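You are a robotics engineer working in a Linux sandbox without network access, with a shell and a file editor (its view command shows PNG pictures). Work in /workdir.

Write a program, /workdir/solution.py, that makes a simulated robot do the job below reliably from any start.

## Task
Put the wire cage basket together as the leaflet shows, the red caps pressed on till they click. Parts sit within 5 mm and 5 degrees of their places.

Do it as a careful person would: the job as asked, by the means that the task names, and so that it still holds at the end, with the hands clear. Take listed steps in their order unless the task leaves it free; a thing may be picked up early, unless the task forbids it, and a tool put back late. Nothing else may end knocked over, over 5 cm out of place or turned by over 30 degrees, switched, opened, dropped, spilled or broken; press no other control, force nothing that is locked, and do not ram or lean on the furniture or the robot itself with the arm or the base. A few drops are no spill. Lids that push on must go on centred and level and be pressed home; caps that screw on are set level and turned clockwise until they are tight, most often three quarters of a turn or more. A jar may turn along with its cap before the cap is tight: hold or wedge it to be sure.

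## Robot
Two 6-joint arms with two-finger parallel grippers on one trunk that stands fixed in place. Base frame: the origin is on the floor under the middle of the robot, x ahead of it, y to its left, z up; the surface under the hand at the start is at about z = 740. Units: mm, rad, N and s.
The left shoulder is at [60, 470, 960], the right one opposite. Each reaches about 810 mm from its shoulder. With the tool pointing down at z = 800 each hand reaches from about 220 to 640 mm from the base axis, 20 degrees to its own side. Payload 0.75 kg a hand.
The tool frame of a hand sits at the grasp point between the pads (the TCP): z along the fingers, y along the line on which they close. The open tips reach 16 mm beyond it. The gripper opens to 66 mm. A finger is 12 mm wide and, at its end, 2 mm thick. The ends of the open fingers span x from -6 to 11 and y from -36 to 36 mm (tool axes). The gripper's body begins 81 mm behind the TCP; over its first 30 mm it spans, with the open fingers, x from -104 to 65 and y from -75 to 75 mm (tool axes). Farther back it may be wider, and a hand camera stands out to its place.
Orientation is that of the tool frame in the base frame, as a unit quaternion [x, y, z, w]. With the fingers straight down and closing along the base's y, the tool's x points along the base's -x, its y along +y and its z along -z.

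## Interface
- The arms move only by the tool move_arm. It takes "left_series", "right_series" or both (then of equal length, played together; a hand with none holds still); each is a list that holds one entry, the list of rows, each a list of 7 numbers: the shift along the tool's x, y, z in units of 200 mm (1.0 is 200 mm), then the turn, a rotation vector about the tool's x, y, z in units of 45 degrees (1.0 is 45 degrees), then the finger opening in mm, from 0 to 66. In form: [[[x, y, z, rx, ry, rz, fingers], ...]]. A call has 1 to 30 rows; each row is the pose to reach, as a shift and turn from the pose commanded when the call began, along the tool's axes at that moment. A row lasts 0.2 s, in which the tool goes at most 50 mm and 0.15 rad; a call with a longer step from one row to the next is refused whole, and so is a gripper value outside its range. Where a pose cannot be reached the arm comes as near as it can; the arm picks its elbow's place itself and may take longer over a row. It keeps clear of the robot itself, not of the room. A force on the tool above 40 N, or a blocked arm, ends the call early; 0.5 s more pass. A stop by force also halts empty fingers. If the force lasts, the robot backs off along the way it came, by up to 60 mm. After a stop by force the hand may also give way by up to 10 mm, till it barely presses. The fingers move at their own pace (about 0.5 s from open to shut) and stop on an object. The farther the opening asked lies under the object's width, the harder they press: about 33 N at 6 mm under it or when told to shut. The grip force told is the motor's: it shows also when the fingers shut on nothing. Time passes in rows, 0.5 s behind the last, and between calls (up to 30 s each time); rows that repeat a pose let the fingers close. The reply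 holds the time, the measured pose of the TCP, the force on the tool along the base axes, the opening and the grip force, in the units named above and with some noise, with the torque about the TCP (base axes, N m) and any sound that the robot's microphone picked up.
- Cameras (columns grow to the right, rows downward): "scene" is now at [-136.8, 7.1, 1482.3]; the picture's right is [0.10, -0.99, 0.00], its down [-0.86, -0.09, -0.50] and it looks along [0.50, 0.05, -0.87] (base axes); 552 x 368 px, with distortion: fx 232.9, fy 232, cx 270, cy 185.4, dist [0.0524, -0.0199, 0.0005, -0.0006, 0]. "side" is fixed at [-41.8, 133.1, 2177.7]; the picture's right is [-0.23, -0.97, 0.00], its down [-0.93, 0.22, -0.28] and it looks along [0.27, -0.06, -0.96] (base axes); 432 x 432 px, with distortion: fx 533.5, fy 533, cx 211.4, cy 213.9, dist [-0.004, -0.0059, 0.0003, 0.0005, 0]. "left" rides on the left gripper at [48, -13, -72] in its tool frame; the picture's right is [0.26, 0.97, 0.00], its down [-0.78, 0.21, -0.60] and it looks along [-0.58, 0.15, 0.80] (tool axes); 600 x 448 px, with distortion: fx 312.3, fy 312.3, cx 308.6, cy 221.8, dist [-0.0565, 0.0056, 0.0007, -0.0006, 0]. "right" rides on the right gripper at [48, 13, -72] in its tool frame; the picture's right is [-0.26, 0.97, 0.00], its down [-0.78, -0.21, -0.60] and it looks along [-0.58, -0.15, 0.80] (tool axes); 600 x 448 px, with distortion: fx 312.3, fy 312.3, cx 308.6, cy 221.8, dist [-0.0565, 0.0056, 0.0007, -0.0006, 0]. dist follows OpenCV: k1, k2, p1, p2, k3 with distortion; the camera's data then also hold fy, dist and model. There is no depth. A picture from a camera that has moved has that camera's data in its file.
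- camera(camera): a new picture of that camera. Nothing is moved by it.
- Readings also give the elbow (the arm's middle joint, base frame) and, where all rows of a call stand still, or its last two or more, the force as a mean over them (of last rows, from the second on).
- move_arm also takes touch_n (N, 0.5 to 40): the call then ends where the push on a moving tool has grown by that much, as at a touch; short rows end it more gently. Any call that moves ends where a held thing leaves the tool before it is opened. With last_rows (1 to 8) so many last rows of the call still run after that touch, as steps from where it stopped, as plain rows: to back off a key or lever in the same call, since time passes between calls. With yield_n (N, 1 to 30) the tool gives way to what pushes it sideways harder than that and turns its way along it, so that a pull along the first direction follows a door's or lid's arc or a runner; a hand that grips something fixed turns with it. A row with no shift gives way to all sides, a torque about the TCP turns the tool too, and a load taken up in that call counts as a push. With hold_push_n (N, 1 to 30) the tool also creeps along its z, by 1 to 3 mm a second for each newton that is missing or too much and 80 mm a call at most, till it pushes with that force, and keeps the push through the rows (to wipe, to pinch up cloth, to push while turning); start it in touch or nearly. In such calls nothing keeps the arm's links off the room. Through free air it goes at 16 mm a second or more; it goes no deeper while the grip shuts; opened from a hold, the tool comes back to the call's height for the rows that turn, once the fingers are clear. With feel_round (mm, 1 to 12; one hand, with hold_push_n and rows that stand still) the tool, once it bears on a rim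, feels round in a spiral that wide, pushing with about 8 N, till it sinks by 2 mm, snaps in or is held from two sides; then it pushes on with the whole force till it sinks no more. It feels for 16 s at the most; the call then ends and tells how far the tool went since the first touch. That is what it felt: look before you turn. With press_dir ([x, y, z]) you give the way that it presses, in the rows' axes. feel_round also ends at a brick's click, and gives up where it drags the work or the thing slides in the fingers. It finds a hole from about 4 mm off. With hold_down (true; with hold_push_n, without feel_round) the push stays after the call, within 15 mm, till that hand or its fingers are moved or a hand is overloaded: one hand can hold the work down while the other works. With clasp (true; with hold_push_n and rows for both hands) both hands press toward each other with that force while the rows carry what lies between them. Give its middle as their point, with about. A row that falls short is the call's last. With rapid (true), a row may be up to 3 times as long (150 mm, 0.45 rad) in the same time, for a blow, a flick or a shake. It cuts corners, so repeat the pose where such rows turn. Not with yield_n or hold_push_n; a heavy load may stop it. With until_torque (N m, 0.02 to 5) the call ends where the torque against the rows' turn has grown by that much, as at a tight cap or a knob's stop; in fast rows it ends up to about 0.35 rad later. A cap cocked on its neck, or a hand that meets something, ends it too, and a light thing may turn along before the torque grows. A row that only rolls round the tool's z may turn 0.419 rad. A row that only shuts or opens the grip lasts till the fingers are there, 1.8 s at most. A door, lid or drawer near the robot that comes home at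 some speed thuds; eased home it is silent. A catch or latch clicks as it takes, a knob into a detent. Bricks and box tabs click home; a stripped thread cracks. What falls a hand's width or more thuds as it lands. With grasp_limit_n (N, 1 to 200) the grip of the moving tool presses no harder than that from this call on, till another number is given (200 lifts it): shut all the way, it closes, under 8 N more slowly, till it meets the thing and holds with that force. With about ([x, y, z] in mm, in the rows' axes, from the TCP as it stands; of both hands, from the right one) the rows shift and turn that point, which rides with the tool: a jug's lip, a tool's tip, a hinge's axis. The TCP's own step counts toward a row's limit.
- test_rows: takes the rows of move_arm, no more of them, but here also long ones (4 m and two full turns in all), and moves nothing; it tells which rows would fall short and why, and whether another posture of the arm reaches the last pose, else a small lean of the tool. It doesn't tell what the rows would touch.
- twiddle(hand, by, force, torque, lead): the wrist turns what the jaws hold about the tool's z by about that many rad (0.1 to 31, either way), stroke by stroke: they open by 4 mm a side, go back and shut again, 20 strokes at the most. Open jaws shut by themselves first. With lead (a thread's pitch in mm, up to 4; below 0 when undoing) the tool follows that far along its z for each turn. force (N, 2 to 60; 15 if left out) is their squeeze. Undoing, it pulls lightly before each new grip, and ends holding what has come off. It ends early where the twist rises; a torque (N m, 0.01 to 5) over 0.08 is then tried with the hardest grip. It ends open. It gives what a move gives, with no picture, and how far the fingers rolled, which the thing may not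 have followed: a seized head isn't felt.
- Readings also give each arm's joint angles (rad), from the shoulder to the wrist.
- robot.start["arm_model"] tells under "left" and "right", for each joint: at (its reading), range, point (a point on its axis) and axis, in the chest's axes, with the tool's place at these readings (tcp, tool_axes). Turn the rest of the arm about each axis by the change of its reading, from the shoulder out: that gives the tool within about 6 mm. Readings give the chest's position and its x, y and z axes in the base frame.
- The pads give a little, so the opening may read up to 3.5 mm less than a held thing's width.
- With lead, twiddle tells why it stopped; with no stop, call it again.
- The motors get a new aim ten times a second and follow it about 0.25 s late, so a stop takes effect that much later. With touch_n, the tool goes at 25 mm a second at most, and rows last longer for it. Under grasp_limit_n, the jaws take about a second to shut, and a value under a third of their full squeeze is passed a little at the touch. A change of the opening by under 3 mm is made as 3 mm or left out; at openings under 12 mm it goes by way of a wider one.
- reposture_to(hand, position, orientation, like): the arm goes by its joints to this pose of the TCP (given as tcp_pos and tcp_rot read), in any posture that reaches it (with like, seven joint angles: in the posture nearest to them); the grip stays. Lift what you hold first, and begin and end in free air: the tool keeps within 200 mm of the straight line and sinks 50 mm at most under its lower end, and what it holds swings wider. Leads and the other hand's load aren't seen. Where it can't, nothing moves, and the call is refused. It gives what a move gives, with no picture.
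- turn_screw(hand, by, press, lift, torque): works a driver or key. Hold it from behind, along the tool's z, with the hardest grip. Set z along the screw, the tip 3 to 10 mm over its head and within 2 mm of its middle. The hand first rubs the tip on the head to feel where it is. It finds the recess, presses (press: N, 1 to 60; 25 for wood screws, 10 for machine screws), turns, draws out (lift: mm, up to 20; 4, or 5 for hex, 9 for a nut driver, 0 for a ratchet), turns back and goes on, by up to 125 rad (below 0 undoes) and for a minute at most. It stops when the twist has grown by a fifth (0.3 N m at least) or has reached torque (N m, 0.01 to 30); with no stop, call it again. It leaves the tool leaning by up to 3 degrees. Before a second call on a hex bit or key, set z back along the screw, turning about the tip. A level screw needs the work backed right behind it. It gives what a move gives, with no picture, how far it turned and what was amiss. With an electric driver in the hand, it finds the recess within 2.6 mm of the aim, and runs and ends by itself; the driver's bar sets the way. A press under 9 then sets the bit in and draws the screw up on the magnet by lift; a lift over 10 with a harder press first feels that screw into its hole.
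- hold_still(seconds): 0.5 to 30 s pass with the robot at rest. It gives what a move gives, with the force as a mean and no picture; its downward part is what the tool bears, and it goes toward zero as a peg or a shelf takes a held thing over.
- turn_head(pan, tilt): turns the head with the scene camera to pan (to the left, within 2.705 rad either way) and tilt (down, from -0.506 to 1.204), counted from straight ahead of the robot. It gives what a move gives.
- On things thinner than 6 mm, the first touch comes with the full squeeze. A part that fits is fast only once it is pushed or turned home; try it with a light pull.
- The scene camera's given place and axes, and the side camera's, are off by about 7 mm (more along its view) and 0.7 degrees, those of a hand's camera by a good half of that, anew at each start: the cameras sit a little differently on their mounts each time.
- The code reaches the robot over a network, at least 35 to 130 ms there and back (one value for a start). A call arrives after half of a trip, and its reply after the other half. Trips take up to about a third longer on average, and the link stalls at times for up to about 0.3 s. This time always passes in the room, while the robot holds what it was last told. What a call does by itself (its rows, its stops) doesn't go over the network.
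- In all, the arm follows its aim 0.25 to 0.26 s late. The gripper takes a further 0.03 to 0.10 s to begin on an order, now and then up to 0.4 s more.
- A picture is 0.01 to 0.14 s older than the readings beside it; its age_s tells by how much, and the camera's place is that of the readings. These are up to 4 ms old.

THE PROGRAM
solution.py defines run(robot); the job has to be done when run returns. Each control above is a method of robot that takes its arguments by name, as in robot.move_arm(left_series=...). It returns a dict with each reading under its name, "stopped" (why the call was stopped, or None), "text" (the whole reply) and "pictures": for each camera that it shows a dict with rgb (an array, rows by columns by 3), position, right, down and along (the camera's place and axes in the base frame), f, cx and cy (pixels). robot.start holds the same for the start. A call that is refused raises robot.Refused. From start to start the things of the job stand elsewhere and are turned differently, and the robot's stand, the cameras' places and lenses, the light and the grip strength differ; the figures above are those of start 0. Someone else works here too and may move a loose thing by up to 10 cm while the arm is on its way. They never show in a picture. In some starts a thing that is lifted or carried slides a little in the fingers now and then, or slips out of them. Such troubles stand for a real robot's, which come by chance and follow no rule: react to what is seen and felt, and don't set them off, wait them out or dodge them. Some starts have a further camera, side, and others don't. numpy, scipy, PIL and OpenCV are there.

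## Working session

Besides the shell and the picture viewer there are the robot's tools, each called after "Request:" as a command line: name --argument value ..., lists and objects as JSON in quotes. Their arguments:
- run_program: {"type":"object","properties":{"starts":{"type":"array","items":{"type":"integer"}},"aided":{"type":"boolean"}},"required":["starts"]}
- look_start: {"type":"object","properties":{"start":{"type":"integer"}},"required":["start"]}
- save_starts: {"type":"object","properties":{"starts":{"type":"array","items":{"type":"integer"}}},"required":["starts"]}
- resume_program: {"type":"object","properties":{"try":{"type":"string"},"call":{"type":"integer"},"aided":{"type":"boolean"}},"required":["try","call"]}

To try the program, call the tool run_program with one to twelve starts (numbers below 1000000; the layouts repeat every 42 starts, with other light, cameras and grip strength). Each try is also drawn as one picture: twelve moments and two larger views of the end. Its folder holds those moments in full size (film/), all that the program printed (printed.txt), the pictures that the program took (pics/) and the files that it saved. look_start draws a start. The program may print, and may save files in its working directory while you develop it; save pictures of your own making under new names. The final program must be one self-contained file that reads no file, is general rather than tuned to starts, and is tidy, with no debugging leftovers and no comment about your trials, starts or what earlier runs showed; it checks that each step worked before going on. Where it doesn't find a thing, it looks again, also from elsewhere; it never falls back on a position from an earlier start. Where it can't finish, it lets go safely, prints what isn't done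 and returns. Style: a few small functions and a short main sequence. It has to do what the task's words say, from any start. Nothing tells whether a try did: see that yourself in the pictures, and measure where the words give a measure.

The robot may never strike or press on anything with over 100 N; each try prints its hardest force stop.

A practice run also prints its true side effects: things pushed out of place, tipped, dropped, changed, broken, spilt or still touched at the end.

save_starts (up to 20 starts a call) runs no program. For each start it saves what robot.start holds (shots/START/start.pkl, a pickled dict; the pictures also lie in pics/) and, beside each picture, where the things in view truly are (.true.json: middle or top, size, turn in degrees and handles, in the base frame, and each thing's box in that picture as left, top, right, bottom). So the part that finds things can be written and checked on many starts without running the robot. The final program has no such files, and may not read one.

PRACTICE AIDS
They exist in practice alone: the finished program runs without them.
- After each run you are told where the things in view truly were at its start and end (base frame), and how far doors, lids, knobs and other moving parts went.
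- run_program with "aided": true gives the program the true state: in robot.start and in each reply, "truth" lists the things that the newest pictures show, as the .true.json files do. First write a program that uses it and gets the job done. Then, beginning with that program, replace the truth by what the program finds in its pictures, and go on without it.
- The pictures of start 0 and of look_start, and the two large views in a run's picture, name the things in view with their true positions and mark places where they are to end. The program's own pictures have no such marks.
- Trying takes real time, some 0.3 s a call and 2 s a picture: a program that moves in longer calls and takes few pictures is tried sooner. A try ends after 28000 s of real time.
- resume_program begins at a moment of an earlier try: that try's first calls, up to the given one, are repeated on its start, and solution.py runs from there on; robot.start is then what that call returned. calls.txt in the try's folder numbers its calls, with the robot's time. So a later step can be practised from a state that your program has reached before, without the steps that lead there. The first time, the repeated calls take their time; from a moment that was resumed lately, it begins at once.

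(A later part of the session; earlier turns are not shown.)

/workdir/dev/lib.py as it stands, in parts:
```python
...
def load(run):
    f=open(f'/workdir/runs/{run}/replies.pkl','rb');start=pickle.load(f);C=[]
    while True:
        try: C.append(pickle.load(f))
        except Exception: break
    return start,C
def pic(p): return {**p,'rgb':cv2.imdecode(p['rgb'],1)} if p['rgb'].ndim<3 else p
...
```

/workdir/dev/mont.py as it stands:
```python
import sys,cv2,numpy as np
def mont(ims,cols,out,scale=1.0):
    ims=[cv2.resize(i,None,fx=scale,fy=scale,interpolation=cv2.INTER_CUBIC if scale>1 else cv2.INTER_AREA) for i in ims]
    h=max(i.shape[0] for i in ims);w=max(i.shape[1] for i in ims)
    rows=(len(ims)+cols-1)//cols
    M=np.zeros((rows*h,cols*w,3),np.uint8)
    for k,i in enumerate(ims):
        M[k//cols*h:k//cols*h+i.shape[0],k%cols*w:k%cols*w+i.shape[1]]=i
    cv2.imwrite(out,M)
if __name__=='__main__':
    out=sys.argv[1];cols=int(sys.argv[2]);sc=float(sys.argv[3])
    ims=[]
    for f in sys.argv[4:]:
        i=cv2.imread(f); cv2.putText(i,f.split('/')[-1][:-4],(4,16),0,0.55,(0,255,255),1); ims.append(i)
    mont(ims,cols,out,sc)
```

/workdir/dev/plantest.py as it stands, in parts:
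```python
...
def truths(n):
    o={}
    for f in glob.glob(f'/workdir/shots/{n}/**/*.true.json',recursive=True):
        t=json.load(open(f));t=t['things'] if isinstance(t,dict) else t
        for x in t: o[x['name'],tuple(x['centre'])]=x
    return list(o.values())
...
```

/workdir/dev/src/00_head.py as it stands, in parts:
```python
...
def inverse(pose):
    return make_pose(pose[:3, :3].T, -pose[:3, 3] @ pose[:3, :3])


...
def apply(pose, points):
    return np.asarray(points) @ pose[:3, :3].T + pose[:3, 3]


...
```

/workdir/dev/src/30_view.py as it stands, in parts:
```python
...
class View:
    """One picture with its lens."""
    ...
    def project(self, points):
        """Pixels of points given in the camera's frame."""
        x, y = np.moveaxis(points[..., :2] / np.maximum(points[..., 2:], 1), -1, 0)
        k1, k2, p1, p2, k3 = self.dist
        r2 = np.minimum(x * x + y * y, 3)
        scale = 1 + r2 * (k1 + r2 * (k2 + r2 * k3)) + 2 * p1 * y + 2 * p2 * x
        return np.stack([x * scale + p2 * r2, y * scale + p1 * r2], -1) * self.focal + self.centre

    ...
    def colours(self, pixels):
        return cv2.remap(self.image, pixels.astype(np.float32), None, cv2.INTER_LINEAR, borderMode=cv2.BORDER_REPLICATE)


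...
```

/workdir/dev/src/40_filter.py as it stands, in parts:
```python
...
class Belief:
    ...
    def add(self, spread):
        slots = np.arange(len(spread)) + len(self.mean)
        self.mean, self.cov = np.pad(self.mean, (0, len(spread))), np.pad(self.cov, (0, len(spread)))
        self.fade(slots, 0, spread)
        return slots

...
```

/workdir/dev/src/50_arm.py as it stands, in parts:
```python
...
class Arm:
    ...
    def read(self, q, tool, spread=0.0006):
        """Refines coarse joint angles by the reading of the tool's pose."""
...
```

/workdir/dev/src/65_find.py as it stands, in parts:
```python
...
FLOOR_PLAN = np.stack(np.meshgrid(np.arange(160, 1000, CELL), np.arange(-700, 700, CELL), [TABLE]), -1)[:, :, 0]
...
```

View /workdir/start0/pics/000_scene.png

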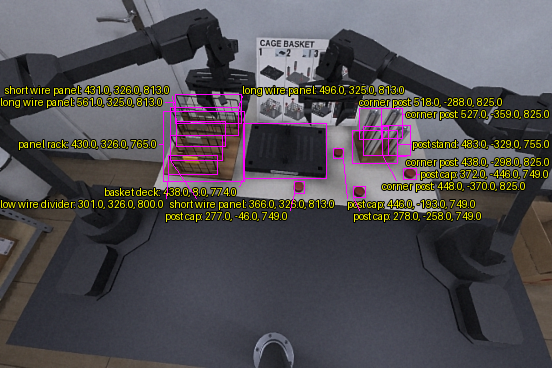

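View /workdir/runs/015_start7/film.png

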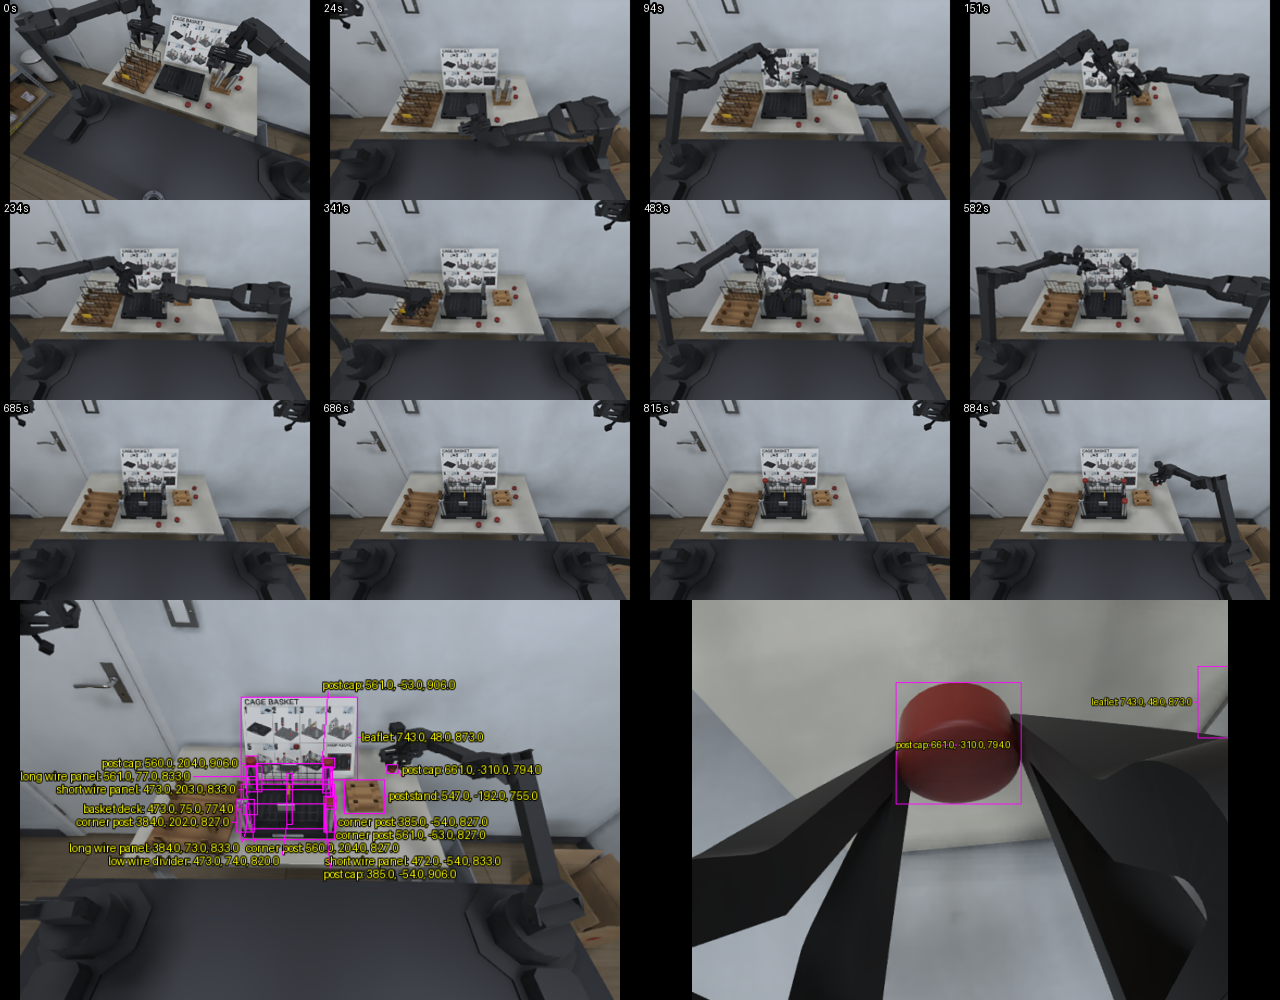

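```bash
cd /workdir/runs; grep -v "  look\|  lower" 015_start7/log.txt | cut -c1-190 | head -120
```

```text
[14 13s] find deck 0.69
[15 13s] find panel rack 0.56
[16 13s] find post stand 0.44
[17 13s] find leaflet 0.62
[24 28s] chose 1 for post stand
[37 64s] deck est-true [ -0.7   0.4 -18.1] yaw -90.0 tilt 0
[37 64s] plan post 0.44 right at 0,125 lean 40 roll 0 tilt 40 False
[47 78s] gripped 27.40 est-true [-0.1  1.8 -0.2] yaw -89.0 tilt 0
[67 105s] hover [ 0.5 -0.2 26.1  0.5  0.4 -0.1] sd [0.3 0.5 0.3 0.5] est-true [0.  1.1 0.4] yaw -89.0 tilt 1
[73 111s] entered True [-0.4 -0.5  0.8  0.4  0.5 -0.1] est-true [0.4 0.2 0.2] yaw -89.0 tilt 1
[74 113s]   press 3 [-0.3 -0.9  0.7  0.3  0.5 -0. ] [0.8, 2.9, 9.0] [0.03, 0.16, -0.08] est-true [0.6 0.4 0.1] yaw -89.0 tilt 1
[78 118s] placed (np.float64(117.08947850393804), np.float64(0.7595841067738753)) [-0.   0.   1.1  0.   0.4 -0.1] est-true [-0.8  0.5  1.5] yaw -89.0 tilt 0
[81 126s] plan post 6.78 right at 0,80 lean 80 roll 0 tilt 80 True
[87 138s] gripped 27.40 est-true [0.3 0.3 0.7] yaw -87.0 tilt 0
[92 143s] plan handover left at 0,125 lean 20 roll 0 tilt 20 True [330.   0. 940.]
[99 159s] gripped 27.40 est-true [0.6 0.9 0.6] yaw -60.0 tilt 0
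[116 187s] hover [ 0.8 -0.7 25.9 -0.2 -0.2 -0.1] sd [0.4 0.4 0.4 0.4] est-true [0.1 0.4 0.4] yaw -90.0 tilt 0
[122 193s] entered True [ 0.3 -0.3 -0.2  0.2 -0.   0.2] est-true [ 0.1  1.2 -0.6] yaw -89.0 tilt 0
[123 194s]   press 3 [ 0.3 -0.2 -0.2  0.   0.   0.1] [-0.8, -0.6, 6.9] [-0.26, -0.37, 0.06] est-true [-0.1  1.2 -0.7] yaw -90.0 tilt 0
[127 199s] placed (np.float64(103.42897103177141), np.float64(0.8460353363260639)) [ 0.1 -0.   0.1  0.  -0.2  0. ] est-true [-0.1  0.7  0.7] yaw -90.0 tilt 0
[130 208s] plan post 0.05 right at -0,125 lean 30 roll 0 tilt 30 False
[139 220s] gripped 27.40 est-true [ 0.1  1.1 -0.3] yaw -88.0 tilt 0
[147 234s] chose 6 for post
[152 238s] hover [ 0.6 -0.6 26.4  0.1  0.2  0.2] sd [0.3 0.4 0.3 0.4] est-true [ 0.6  1.4 -0.1] yaw -89.0 tilt 0
[157 244s] entered True [-0.8 -0.1 -0.4 -0.1  0.   0.1] est-true [-0.1  0.8 -0.9] yaw -89.0 tilt 0
[158 245s]   press 3 [-0.8 -0.3 -0.4 -0.2  0.   0.1] [1.3, 0.4, 8.4] [0.05, -0.02, -0.06] est-true [-0.   0.7 -0.9] yaw -89.0 tilt 0
[162 250s] placed (np.float64(123.84426115951743), np.float64(0.872277630011878)) [-0.1  0.3 -1.1 -0.1 -0.4  0. ] est-true [ 0.7  0.9 -0.6] yaw -90.0 tilt 0
[165 259s] plan post 5.19 right at 0,125 lean 70 roll 0 tilt 70 False
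[174 273s] gripped 27.40 est-true [-0.   1.3 -0.6] yaw -87.0 tilt 0
[190 299s] hover [ 0.  -0.7 27.7  0.3 -0.  -0.4] sd [0.4 0.3 0.4 0.3] est-true [-1.   1.9  1.2] yaw -90.0 tilt 0
[197 305s] entered True [ 2.1  0.3  1.9  0.4  0.2 -0.3] est-true [-0.9  2.3  1.4] yaw -90.0 tilt 1
[198 307s]   press 3 [ 2.3  0.2  1.3  0.1  0.3 -0.2] [-4.1, -4.7, 7.5] [0.15, 0.02, -0.15] est-true [-0.3  1.6  0.8] yaw -90.0 tilt 1
[202 313s] placed (np.float64(110.70182189356355), np.float64(0.845733860201147)) [ 0.5  0.1  1.4 -0.1  0.1 -0.4] est-true [-0.3  1.5  1.9] yaw -90.0 tilt 0
[205 323s] plan divider 2.52 left at 17,85 lean 48 roll 0 tilt 48 False
[213 336s] gripped 5.50 est-true [-0.2  0.8 -0.3] yaw -94.0 tilt 1
[228 359s] hover [-0.2  0.2 39.7 -0.1  0.1 -0.2] sd [0.2 0.5 0.2 0.5] est-true [-0.1  1.7 -0.3] yaw -179.0 tilt 0
[234 366s] entered True [-0.   0.2  0.1  0.  -0.1 -0.3] est-true [-0.2  1.8 -0.9] yaw -180.0 tilt 0
[235 367s]   press 3 [-0.3  0.1 -1.1 -0.1 -0.  -0.4] [-1.8, 0.5, 6.0] [-0.07, 0.01, 0.05] est-true [-0.   1.8 -1.1] yaw -180.0 tilt 0
[239 372s] placed (np.float64(131.79371167875038), np.float64(0.5008025363231399)) [-0.2 -0.3 -0.1  1.5  0.1 -0.1] est-true [-0.2  1.5 -0.1] yaw -180.0 tilt 2
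[242 381s] plan short panel 6.51 left at -63,120 lean 36 roll -36 tilt 0 False
[249 394s] gripped 4.10 est-true [-0.1  1.6 -0.6] yaw -94.0 tilt 1
[269 424s] hover [  0.8  -0.8 129.8  -0.1  -0.   -0.3] sd [0.3 0.4 0.3 0.4] est-true [0.7 1.2 0.2] yaw 0.0 tilt 1
[280 439s] entered True [ 0.3 -0.7 -0.5 -0.3 -0.3 -0. ] est-true [ 0.5  1.8 -2.1] yaw 0.0 tilt 1
[281 441s]   press 3 [ 1.7 -1.2 -2.7 -0.4 -0.4 -0.3] [0.7, 0.2, 5.7] [0.02, -0.14, -0.07] est-true [ 0.2  2.1 -2.3] yaw -1.0 tilt 1
[285 445s] placed (np.float64(163.73071958997548), np.float64(0.376509061126771)) [ 0.3 -0.3 -1.9  0.5  0.2 -0.4] est-true [ 0.9  1.4 -1.5] yaw -1.0 tilt 0
[288 454s] plan short panel 0.00 left at 0,109 lean 0 roll 0 tilt 0 False
[295 467s] gripped 5.50 est-true [-0.6  1.2  0.2] yaw -94.0 tilt 1
[309 490s] hover [ -0.8  -0.1 130.   -0.1  -0.2   0.3] sd [0.3 0.4 0.3 0.4] est-true [-0.4  1.   0.5] yaw -179.0 tilt 0
[322 506s] entered True [-0.9  0.7  1.6 -0.  -0.1  0.1] est-true [-0.3  1.2  0.2] yaw -179.0 tilt 0
[323 508s]   press 3 [-0.7  0.4 -0.7 -0.1 -0.2 -0. ] [0.9, -1.0, 4.9] [-0.1, -0.1, 0.01] est-true [-0.5  1.4 -0.1] yaw -180.0 tilt 0
[327 512s] placed (np.float64(149.51242561888117), np.float64(0.5626132033125841)) [-0.1 -0.  -1.3  0.9 -0.6  1.1] est-true [-0.6  2.  -0.7] yaw -180.0 tilt 1
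[330 524s] plan long panel 2.59 left at -48,120 lean 33 roll 24 tilt 22 False
[338 537s] gripped 4.10 est-true [ 0.3  1.4 -0.3] yaw -94.0 tilt 1
[347 557s] chose 8 for long panel
[361 577s] hover [  1.   -0.3 129.5  -0.6  -0.5  -0. ] sd [0.4 0.3 0.5 0.3] est-true [ 0.5  1.6 -0. ] yaw -90.0 tilt 2
[375 594s] entered False [ 0.3 -2.6 30.2 -0.9 -0.  -0.3] est-true [-0.1  0.8 -1.3] yaw -90.0 tilt 1
[376 600s]   press 3 [ 0.8 -3.2 29.4 -1.2 -0.4 -0.2] [-1.3, 1.0, 23.3] [2.4, 0.24, 0.3] est-true [ 0.1  1.  -1.2] yaw -90.0 tilt 1
[380 606s] placed (np.float64(222.63117870081524), np.float64(0.6926982520737017)) [ 0.5  0.2 -1.   0.8  0.3 -0.5] est-true [ 0.2  0.5 -0.5] yaw -90.0 tilt 1
[383 615s] plan long panel 0.81 left at -17,112 lean 24 roll 0 tilt 24 False
[390 627s] gripped 5.90 est-true [-1.6  2.   0.5] yaw -94.0 tilt 2
[408 652s] hover [  0.5  -0.2 129.5  -0.   -0.3  -0.1] sd [0.4 0.3 0.5 0.3] est-true [-0.9  0.7 -0. ] yaw -90.0 tilt 0
[422 670s] entered True [-0.2 -0.9 -0.3  0.1 -0.2  0.2] est-true [0.1 1.2 0.2] yaw -90.0 tilt 0
[423 671s]   press 3 [-0.4 -0.4 -0.6  0.3 -0.1  0.2] [-1.3, 1.0, 6.6] [-0.22, -0.25, 0.04] est-true [-0.3  1.1 -0.1] yaw -89.0 tilt 0
[427 676s] placed (np.float64(195.9739072689746), np.float64(0.16166875977513054)) [ 0. -0. -0.  0.  0. -0.] est-true [0.2 1.6 0.5] yaw -90.0 tilt 0
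[431 686s] find cap 0.69
[432 686s] find cap 0.69
[433 686s] find cap 0.67
[434 686s] find cap 0.64
[435 686s] plan cap 4.14 right at 0,13 lean 30 roll 0 tilt 30 False
[445 701s] gripped 34.00 est-true [-1.  -0.4 -0. ] yaw 41.0 tilt 0
[463 725s] hover [-1.7  0.3 10.5  0.4  0.2 -0.2] sd [0.3 0.5 0.3 0.5] est-true [-1.1  1.1 -0.1] yaw 59.0 tilt 1
[467 729s] entered True [ 0.7  0.3  0.9  0.1  0.1 -0.1] est-true [-1.   0.5  0.2] yaw 59.0 tilt 1
[468 731s]   press 2 [-0.5  2.2  0.7  0.2  0.2 -0.2] [-3.1, -2.2, 5.6] [0.15, -0.05, 0.02] est-true [-0.9  0.2 -0. ] yaw 59.0 tilt 1
[469 733s]   press 8 [-0.7  2.3  0.5  0.4  0.3 -0.3] [-1.0, -1.6, 13.7] [0.1, -0.11, 0.0] est-true [-0.9  0.1 -0.2] yaw 59.0 tilt 1
[470 734s] !! move_arm ['heard: snap']
[470 734s]   press 14 [-2.1  3.8 -0.7  0.7  0.6 -0.3] [2.4, 0.0, 21.0] [0.24, -0.09, 0.01] est-true [-0.4 -0.3 -0.4] yaw 59.0 tilt 1
[471 736s]   press 20 [-3.7  3.9 -1.   0.9  1.  -0.3] [-3.0, -3.2, 26.6] [0.18, -0.1, 0.04] est-true [-0.3  0.2 -0.6] yaw 58.0 tilt 2
[472 738s]   press 26 [-5.5  4.8 -1.3  1.4  1.2 -0.7] [-2.7, -3.7, 33.1] [0.29, -0.15, 0.05] est-true [-0.2  0.4 -2. ] yaw 58.0 tilt 2
[476 744s] placed (np.float64(29.054348542538907), np.float64(0.8379628967082478)) [-0.1  0.3 -0.7 -0.5  0.4  0. ] est-true [-0.3  0.7 -0.4] yaw 59.0 tilt 0
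[479 752s] plan cap 7.19 left at 0,13 lean 50 roll 0 tilt 50 False
[479 752s] tight route left -15.59
[486 765s] gripped 34.00 est-true [ 0.1  1.2 -0. ] yaw -150.0 tilt 0
[488 767s] tight route left -7.66
[500 786s] hover [-0.3 -0.2 12.6 -0.6  0.5 -0.2] sd [0.5 0.5 0.5 0.5] est-true [-1.4  1.1  1.1] yaw -72.0 tilt 1
[505 791s] entered True [ 0.1 -0.5  1.7 -0.2 -0.  -0.1] est-true [-1.9  0.5  1.2] yaw -72.0 tilt 1
[506 793s]   press 2 [ 0.4 -0.8  1.6 -0.4 -0.   0. ] [-0.3, 0.4, 5.5] [-0.02, 0.02, -0.03] est-true [-1.7  0.8  1.1] yaw -72.0 tilt 1
[507 795s]   press 8 [ 0.2 -0.6  1.3 -0.3 -0.2 -0.1] [1.6, -2.6, 13.8] [0.1, 0.1, 0.12] est-true [-1.9  0.6  0.8] yaw -72.0 tilt 1
[508 796s] !! move_arm ['heard: snap']
[508 796s]   press 14 [ 0.6 -0.3  0.1 -0.4 -0.3 -0.1] [-0.6, -0.5, 20.1] [0.04, -0.06, -0.01] est-true [-1.2  0.9  0.6] yaw -72.0 tilt 0
[509 798s]   press 20 [ 0.6 -0.5 -0.  -0.4 -0.2 -0.2] [2.1, -2.1, 28.5] [0.13, 0.03, 0.15] est-true [-1.   0.9  0.5] yaw -72.0 tilt 0
[510 800s]   press 26 [ 0.6 -0.4 -0.3 -0.2 -0.3 -0.4] [2.3, -2.5, 34.3] [0.08, 0.16, 0.12] est-true [-1.1  0.9  0.2] yaw -72.0 tilt 0
[514 806s] placed (np.float64(13.389204600705224), np.float64(0.7196120356074853)) [ 0.2  0.1 -0.6 -0.1  0.1 -0. ] est-true [-1.5  0.7 -0.1] yaw -72.0 tilt 0
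[517 815s] plan cap 2.26 right at 0,13 lean 0 roll 0 tilt 0 False
[523 825s] gripped 34.00 est-true [-1.2  1.6  0. ] yaw -67.0 tilt 0
[536 844s] hover [ 0.6 -0.3 13.4  0.1  0.1 -0.1] sd [0.4 0.4 0.4 0.4] est-true [-0.6  0.4 -0.3] yaw 19.0 tilt 1
[540 848s] entered True [ 0.9 -0.6  0.5 -0.3 -0.2 -0.1] est-true [-0.3  0.6 -0.1] yaw 19.0 tilt 0
[541 850s]   press 2 [ 0.4 -0.3  0.5 -0.2 -0.2 -0.1] [-1.7, -2.7, 5.5] [0.05, 0.01, -0.01] est-true [-0.6  0.1 -0.1] yaw 19.0 tilt 0
[542 852s]   press 8 [ 0.5 -0.7  0.3 -0.4 -0.3 -0.1] [1.3, 1.6, 15.5] [-0.14, 0.09, -0.02] est-true [-0.3  0.2 -0.4] yaw 19.0 tilt 0
[543 854s] !! move_arm ['heard: snap']
[543 854s]   press 14 [-0.1 -0.4 -0.9 -0.2 -0.1 -0.1] [-0.3, -0.7, 19.0] [0.32, -0.17, -0.01] est-true [-0.5  0.7 -0.5] yaw 19.0 tilt 0
[544 855s]   press 20 [-0.1 -0.5 -0.9 -0.3 -0.2 -0.1] [4.2, 5.8, 29.9] [-0.07, 0.04, -0.01] est-true [-0.4  0.6 -0.5] yaw 19.0 tilt 0
[545 857s]   press 26 [-0.2 -0.8 -0.9 -0.3 -0.3 -0. ] [3.1, 4.4, 38.1] [-0.12, 0.02, -0.01] est-true [-0.1  0.5 -0.5] yaw 19.0 tilt 0
[549 862s] placed (np.float64(22.582541311011553), np.float64(0.8645506787283344)) [-0.1  0.1 -0.7  0.  -0.3  0. ] est-true [-0.9  0.7 -0.3] yaw 19.0 tilt 0
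[552 873s] plan any cap 2.94 right at 0,13 lean 20 roll 0 tilt 20
[558 882s] gripped 34.80 est-true [-2.5  2.2 -1.1] yaw 9.0 tilt 0
[560 884s] TROUBLE no free spot on the table for a cap
[560 884s] Traceback (most recent call last):
  File "solution.py", line 1363, in run
    try: _run(_Tap(robot))
         ~~~~^^^^^^^^^^^^^
  File "solution.py", line 1332, in run
    for seat in far([Seat(CAP,p,shift(z=POST_TOP),8) for p in room.all(POST)]): fill(room,seat)
                                                                                ~~~~^^^^^^^^^^^
  File "solution.py", line 1319, in fill
    if approach(room,arm,seat) is None: arm=pass_on(room,arm,puts)
                                            ~~~~~~~^^^^^^^^^^^^^^^
  File "solution.py", line 1260, in pass_on
    spot = plan_relay(room, giver, puts)
  File "solution.py", line 1039, in plan_relay
    raise Trouble('no free spot on the table for a cap')
```

```bash
cd /workdir/runs; grep END 015*/log.txt; grep "  look" 015_start7/log.txt | awk -F'[][ ]' '$2>=388 && $2<=436' | cut -c1-200; cd 015_start7; python3 ../../dev/mont.py /tmp/m.png 2 1 o0422.jpg o0427.jpg o0285.jpg o0408.jpg
```

```text
015_start0/log.txt:[181 306s] END wall 423.81 cpu 21.55
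015_start11/log.txt:[250 429s] END wall 655.42 cpu 31.35
015_start3/log.txt:[302 516s] END wall 728.92 cpu 36.54
015_start5/log.txt:[482 852s] END wall 1133.98 cpu 63.56
015_start7/log.txt:[560 884s] END wall 1189.84 cpu 68.98
015_start9/log.txt:[159 278s] END wall 383.08 cpu 20.11
[395 632s]   look left m6 de0:78/57 ra1:47/70 st2:12/82 le3:16/94 sh6:24/74 lo8:72/51(d4) po9:51/75
[398 642s]   look right m28 de0:291/52 ra1:67/89 st2:79/90 le3:59/80 di4:30/50 sh5:28/54 sh6:90/51 lo7:134/61 lo8:247/65(d4) po9:94/72 po10:42/57 po11:96/68 po12:13/73
[399 642s]   look left m20 de0:198/45 st2:43/72 le3:65/78 di4:126/50 sh5:142/59 lo7:190/62 lo8:74/43 po11:48/68 po12:129/84
[402 647s]   look right m8 de0:290/55 ra1:68/88 st2:79/89 le3:62/84 di4:30/54 sh5:28/48 sh6:90/51 lo7:124/69 lo8:249/56 po9:95/70 po10:38/55 po11:96/70 po12:13/54
[408 652s]   look right m7 de0:292/55 ra1:67/88 st2:79/89 le3:63/84 di4:30/58 sh5:28/50 sh6:90/48 lo7:123/59 lo8:250/54 po9:96/67 po10:37/50 po11:96/69 po12:13/47
[422 670s]   look right m6 de0:245/46 ra1:52/97 st2:79/90 le3:60/90 di4:29/62 sh5:28/60 lo7:87/74 lo8:173/12 po9:64/66 po11:96/66 po12:14/71
[422 670s]   look right m6 de0:245/46 ra1:52/97 st2:79/90 le3:60/89 di4:29/61 sh5:28/60 lo7:87/74 po8:64/66 po10:96/66 po11:14/71
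[427 676s]   look right m4 de0:275/46 ra1:58/94 st2:79/91 le3:45/88 di4:29/65 sh5:28/63 sh6:28/33 lo7:125/69 lo8:196/16 po9:96/74 po11:96/65 po12:14/72
[427 676s]   look right m3 de0:274/46 ra1:58/94 st2:79/91 le3:45/89 di4:29/65 sh5:28/63 sh6:28/33 lo7:125/69 po8:96/74 po10:96/65 po11:14/73
[430 686s]   look head m1 de0:97/73 ra1:33/97 st2:25/76 le3:69/94 lo7:22/35 lo8:27/33 po9:21/79 po10:15/69 po11:16/86 po12:14/59
[435 686s]   look head m1 de0:97/73 ra1:33/97 st2:25/76 le3:69/94 lo7:22/35 lo8:27/33 po9:21/75 po10:15/69 po11:16/87 po12:14/60
```

View /tmp/m.png

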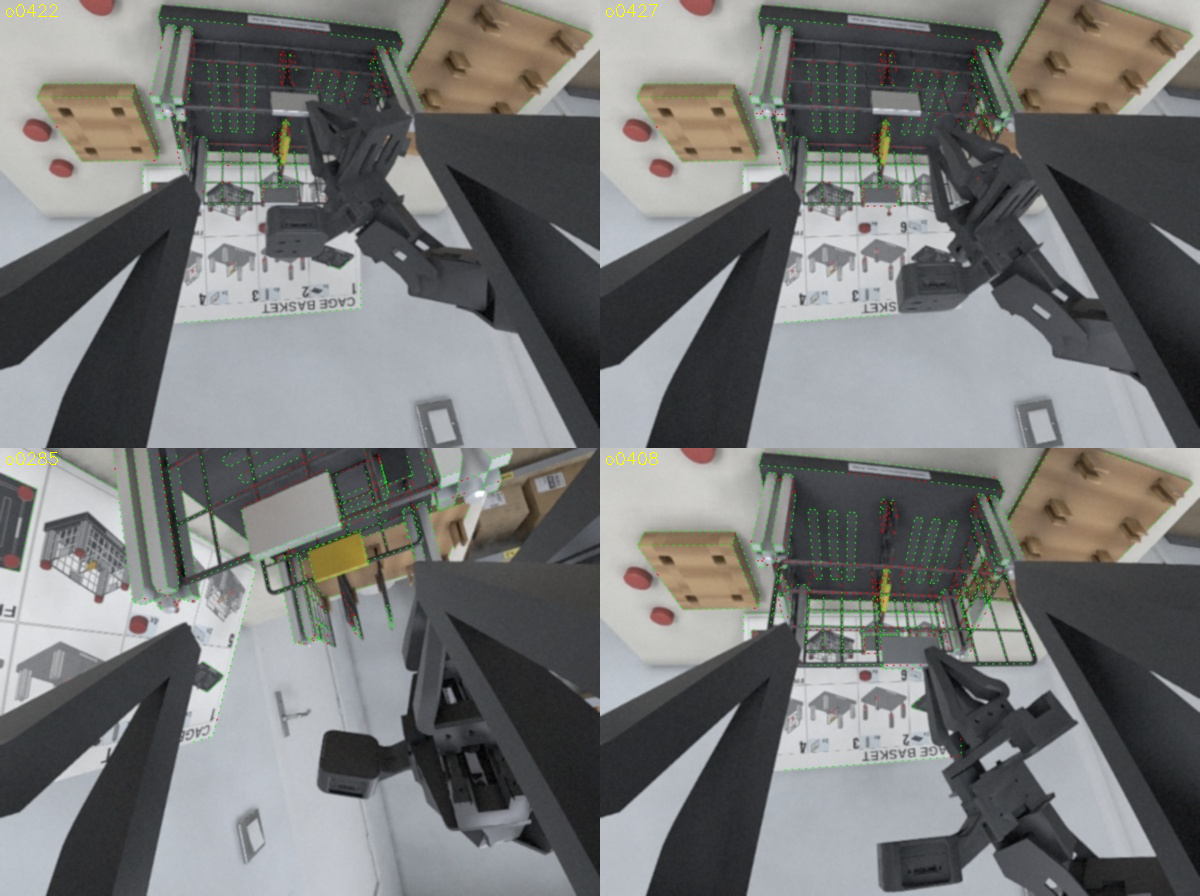

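```bash
cd /workdir/dev; cat > e1.py <<'EOF'
exec(open('/workdir/dev/lib.py').read())
import plantest
ims=[];seen=set()
for run in sorted(os.listdir('../runs'))[::-1]:
    n=int(run.split('start')[1])
    if int(run[:3])<10 or n in seen: continue
    s,C=load(run);P=[r for c,kw,r in C if c=='camera' and kw['camera']=='scene']
    if not P: continue
    seen.add(n);v=View(pic(P[0]['pictures']['scene']));T=plantest.truths(n)
    plan=v.colours(v.project(apply(inverse(v.told),FLOOR_PLAN)))
    g=plan.mean(2)[70:-70]
    rise=np.median(g[:,2:]-g[:,:-2],axis=0)[:60];k=rise.argmax()
    x=FLOOR_PLAN[0,k+1,0]
    f=lambda key:min([t['centre'][0] for t in T if key in t['name']],default=0)
    print(n,x,rise[k].round(),np.sort(np.delete(rise,range(k-2,k+3)))[-1].round(),'deck',f('deck')-x,'cap',f('post cap')-x,'leaf',f('leaflet')-x)
    im=plan[:,:,::-1].transpose(1,0,2)[::-1,::-1].astype('u1').copy();im[-k-2,::8]=(0,0,255);ims.append(im)
mont(ims,4,'/tmp/m.png')
EOF
python3 e1.py
```

```text
9 215.0 104.0 1.0 deck 227.0 cap 55.0 leaf -215.0
7 280.0 60.0 23.0 deck 193.0 cap 39.0 leaf -280.0
5 270.0 56.0 15.0 deck 189.0 cap 70.0 leaf -270.0
3 215.0 104.0 2.0 deck 215.0 cap 59.0 leaf -215.0
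11 265.0 74.0 11.0 deck 203.0 cap 50.0 leaf -265.0
0 230.0 101.0 2.0 deck 208.0 cap 47.0 leaf -230.0
20 215.0 86.0 1.0 deck 246.0 cap 69.0 leaf -215.0
1 215.0 85.0 1.0 deck 241.0 cap 70.0 leaf -215.0
6 265.0 41.0 9.0 deck 187.0 cap 39.0 leaf -265.0
22 310.0 45.0 18.0 deck 212.0 cap 48.0 leaf 474.0
2 325.0 46.0 11.0 deck 183.0 cap 57.0 leaf -325.0
15 215.0 105.0 2.0 deck 191.0 cap 57.0 leaf -215.0
10 355.0 47.0 21.0 deck 239.0 cap 62.0 leaf -355.0
25 280.0 71.0 17.0 deck 214.0 cap 32.0 leaf -280.0
```

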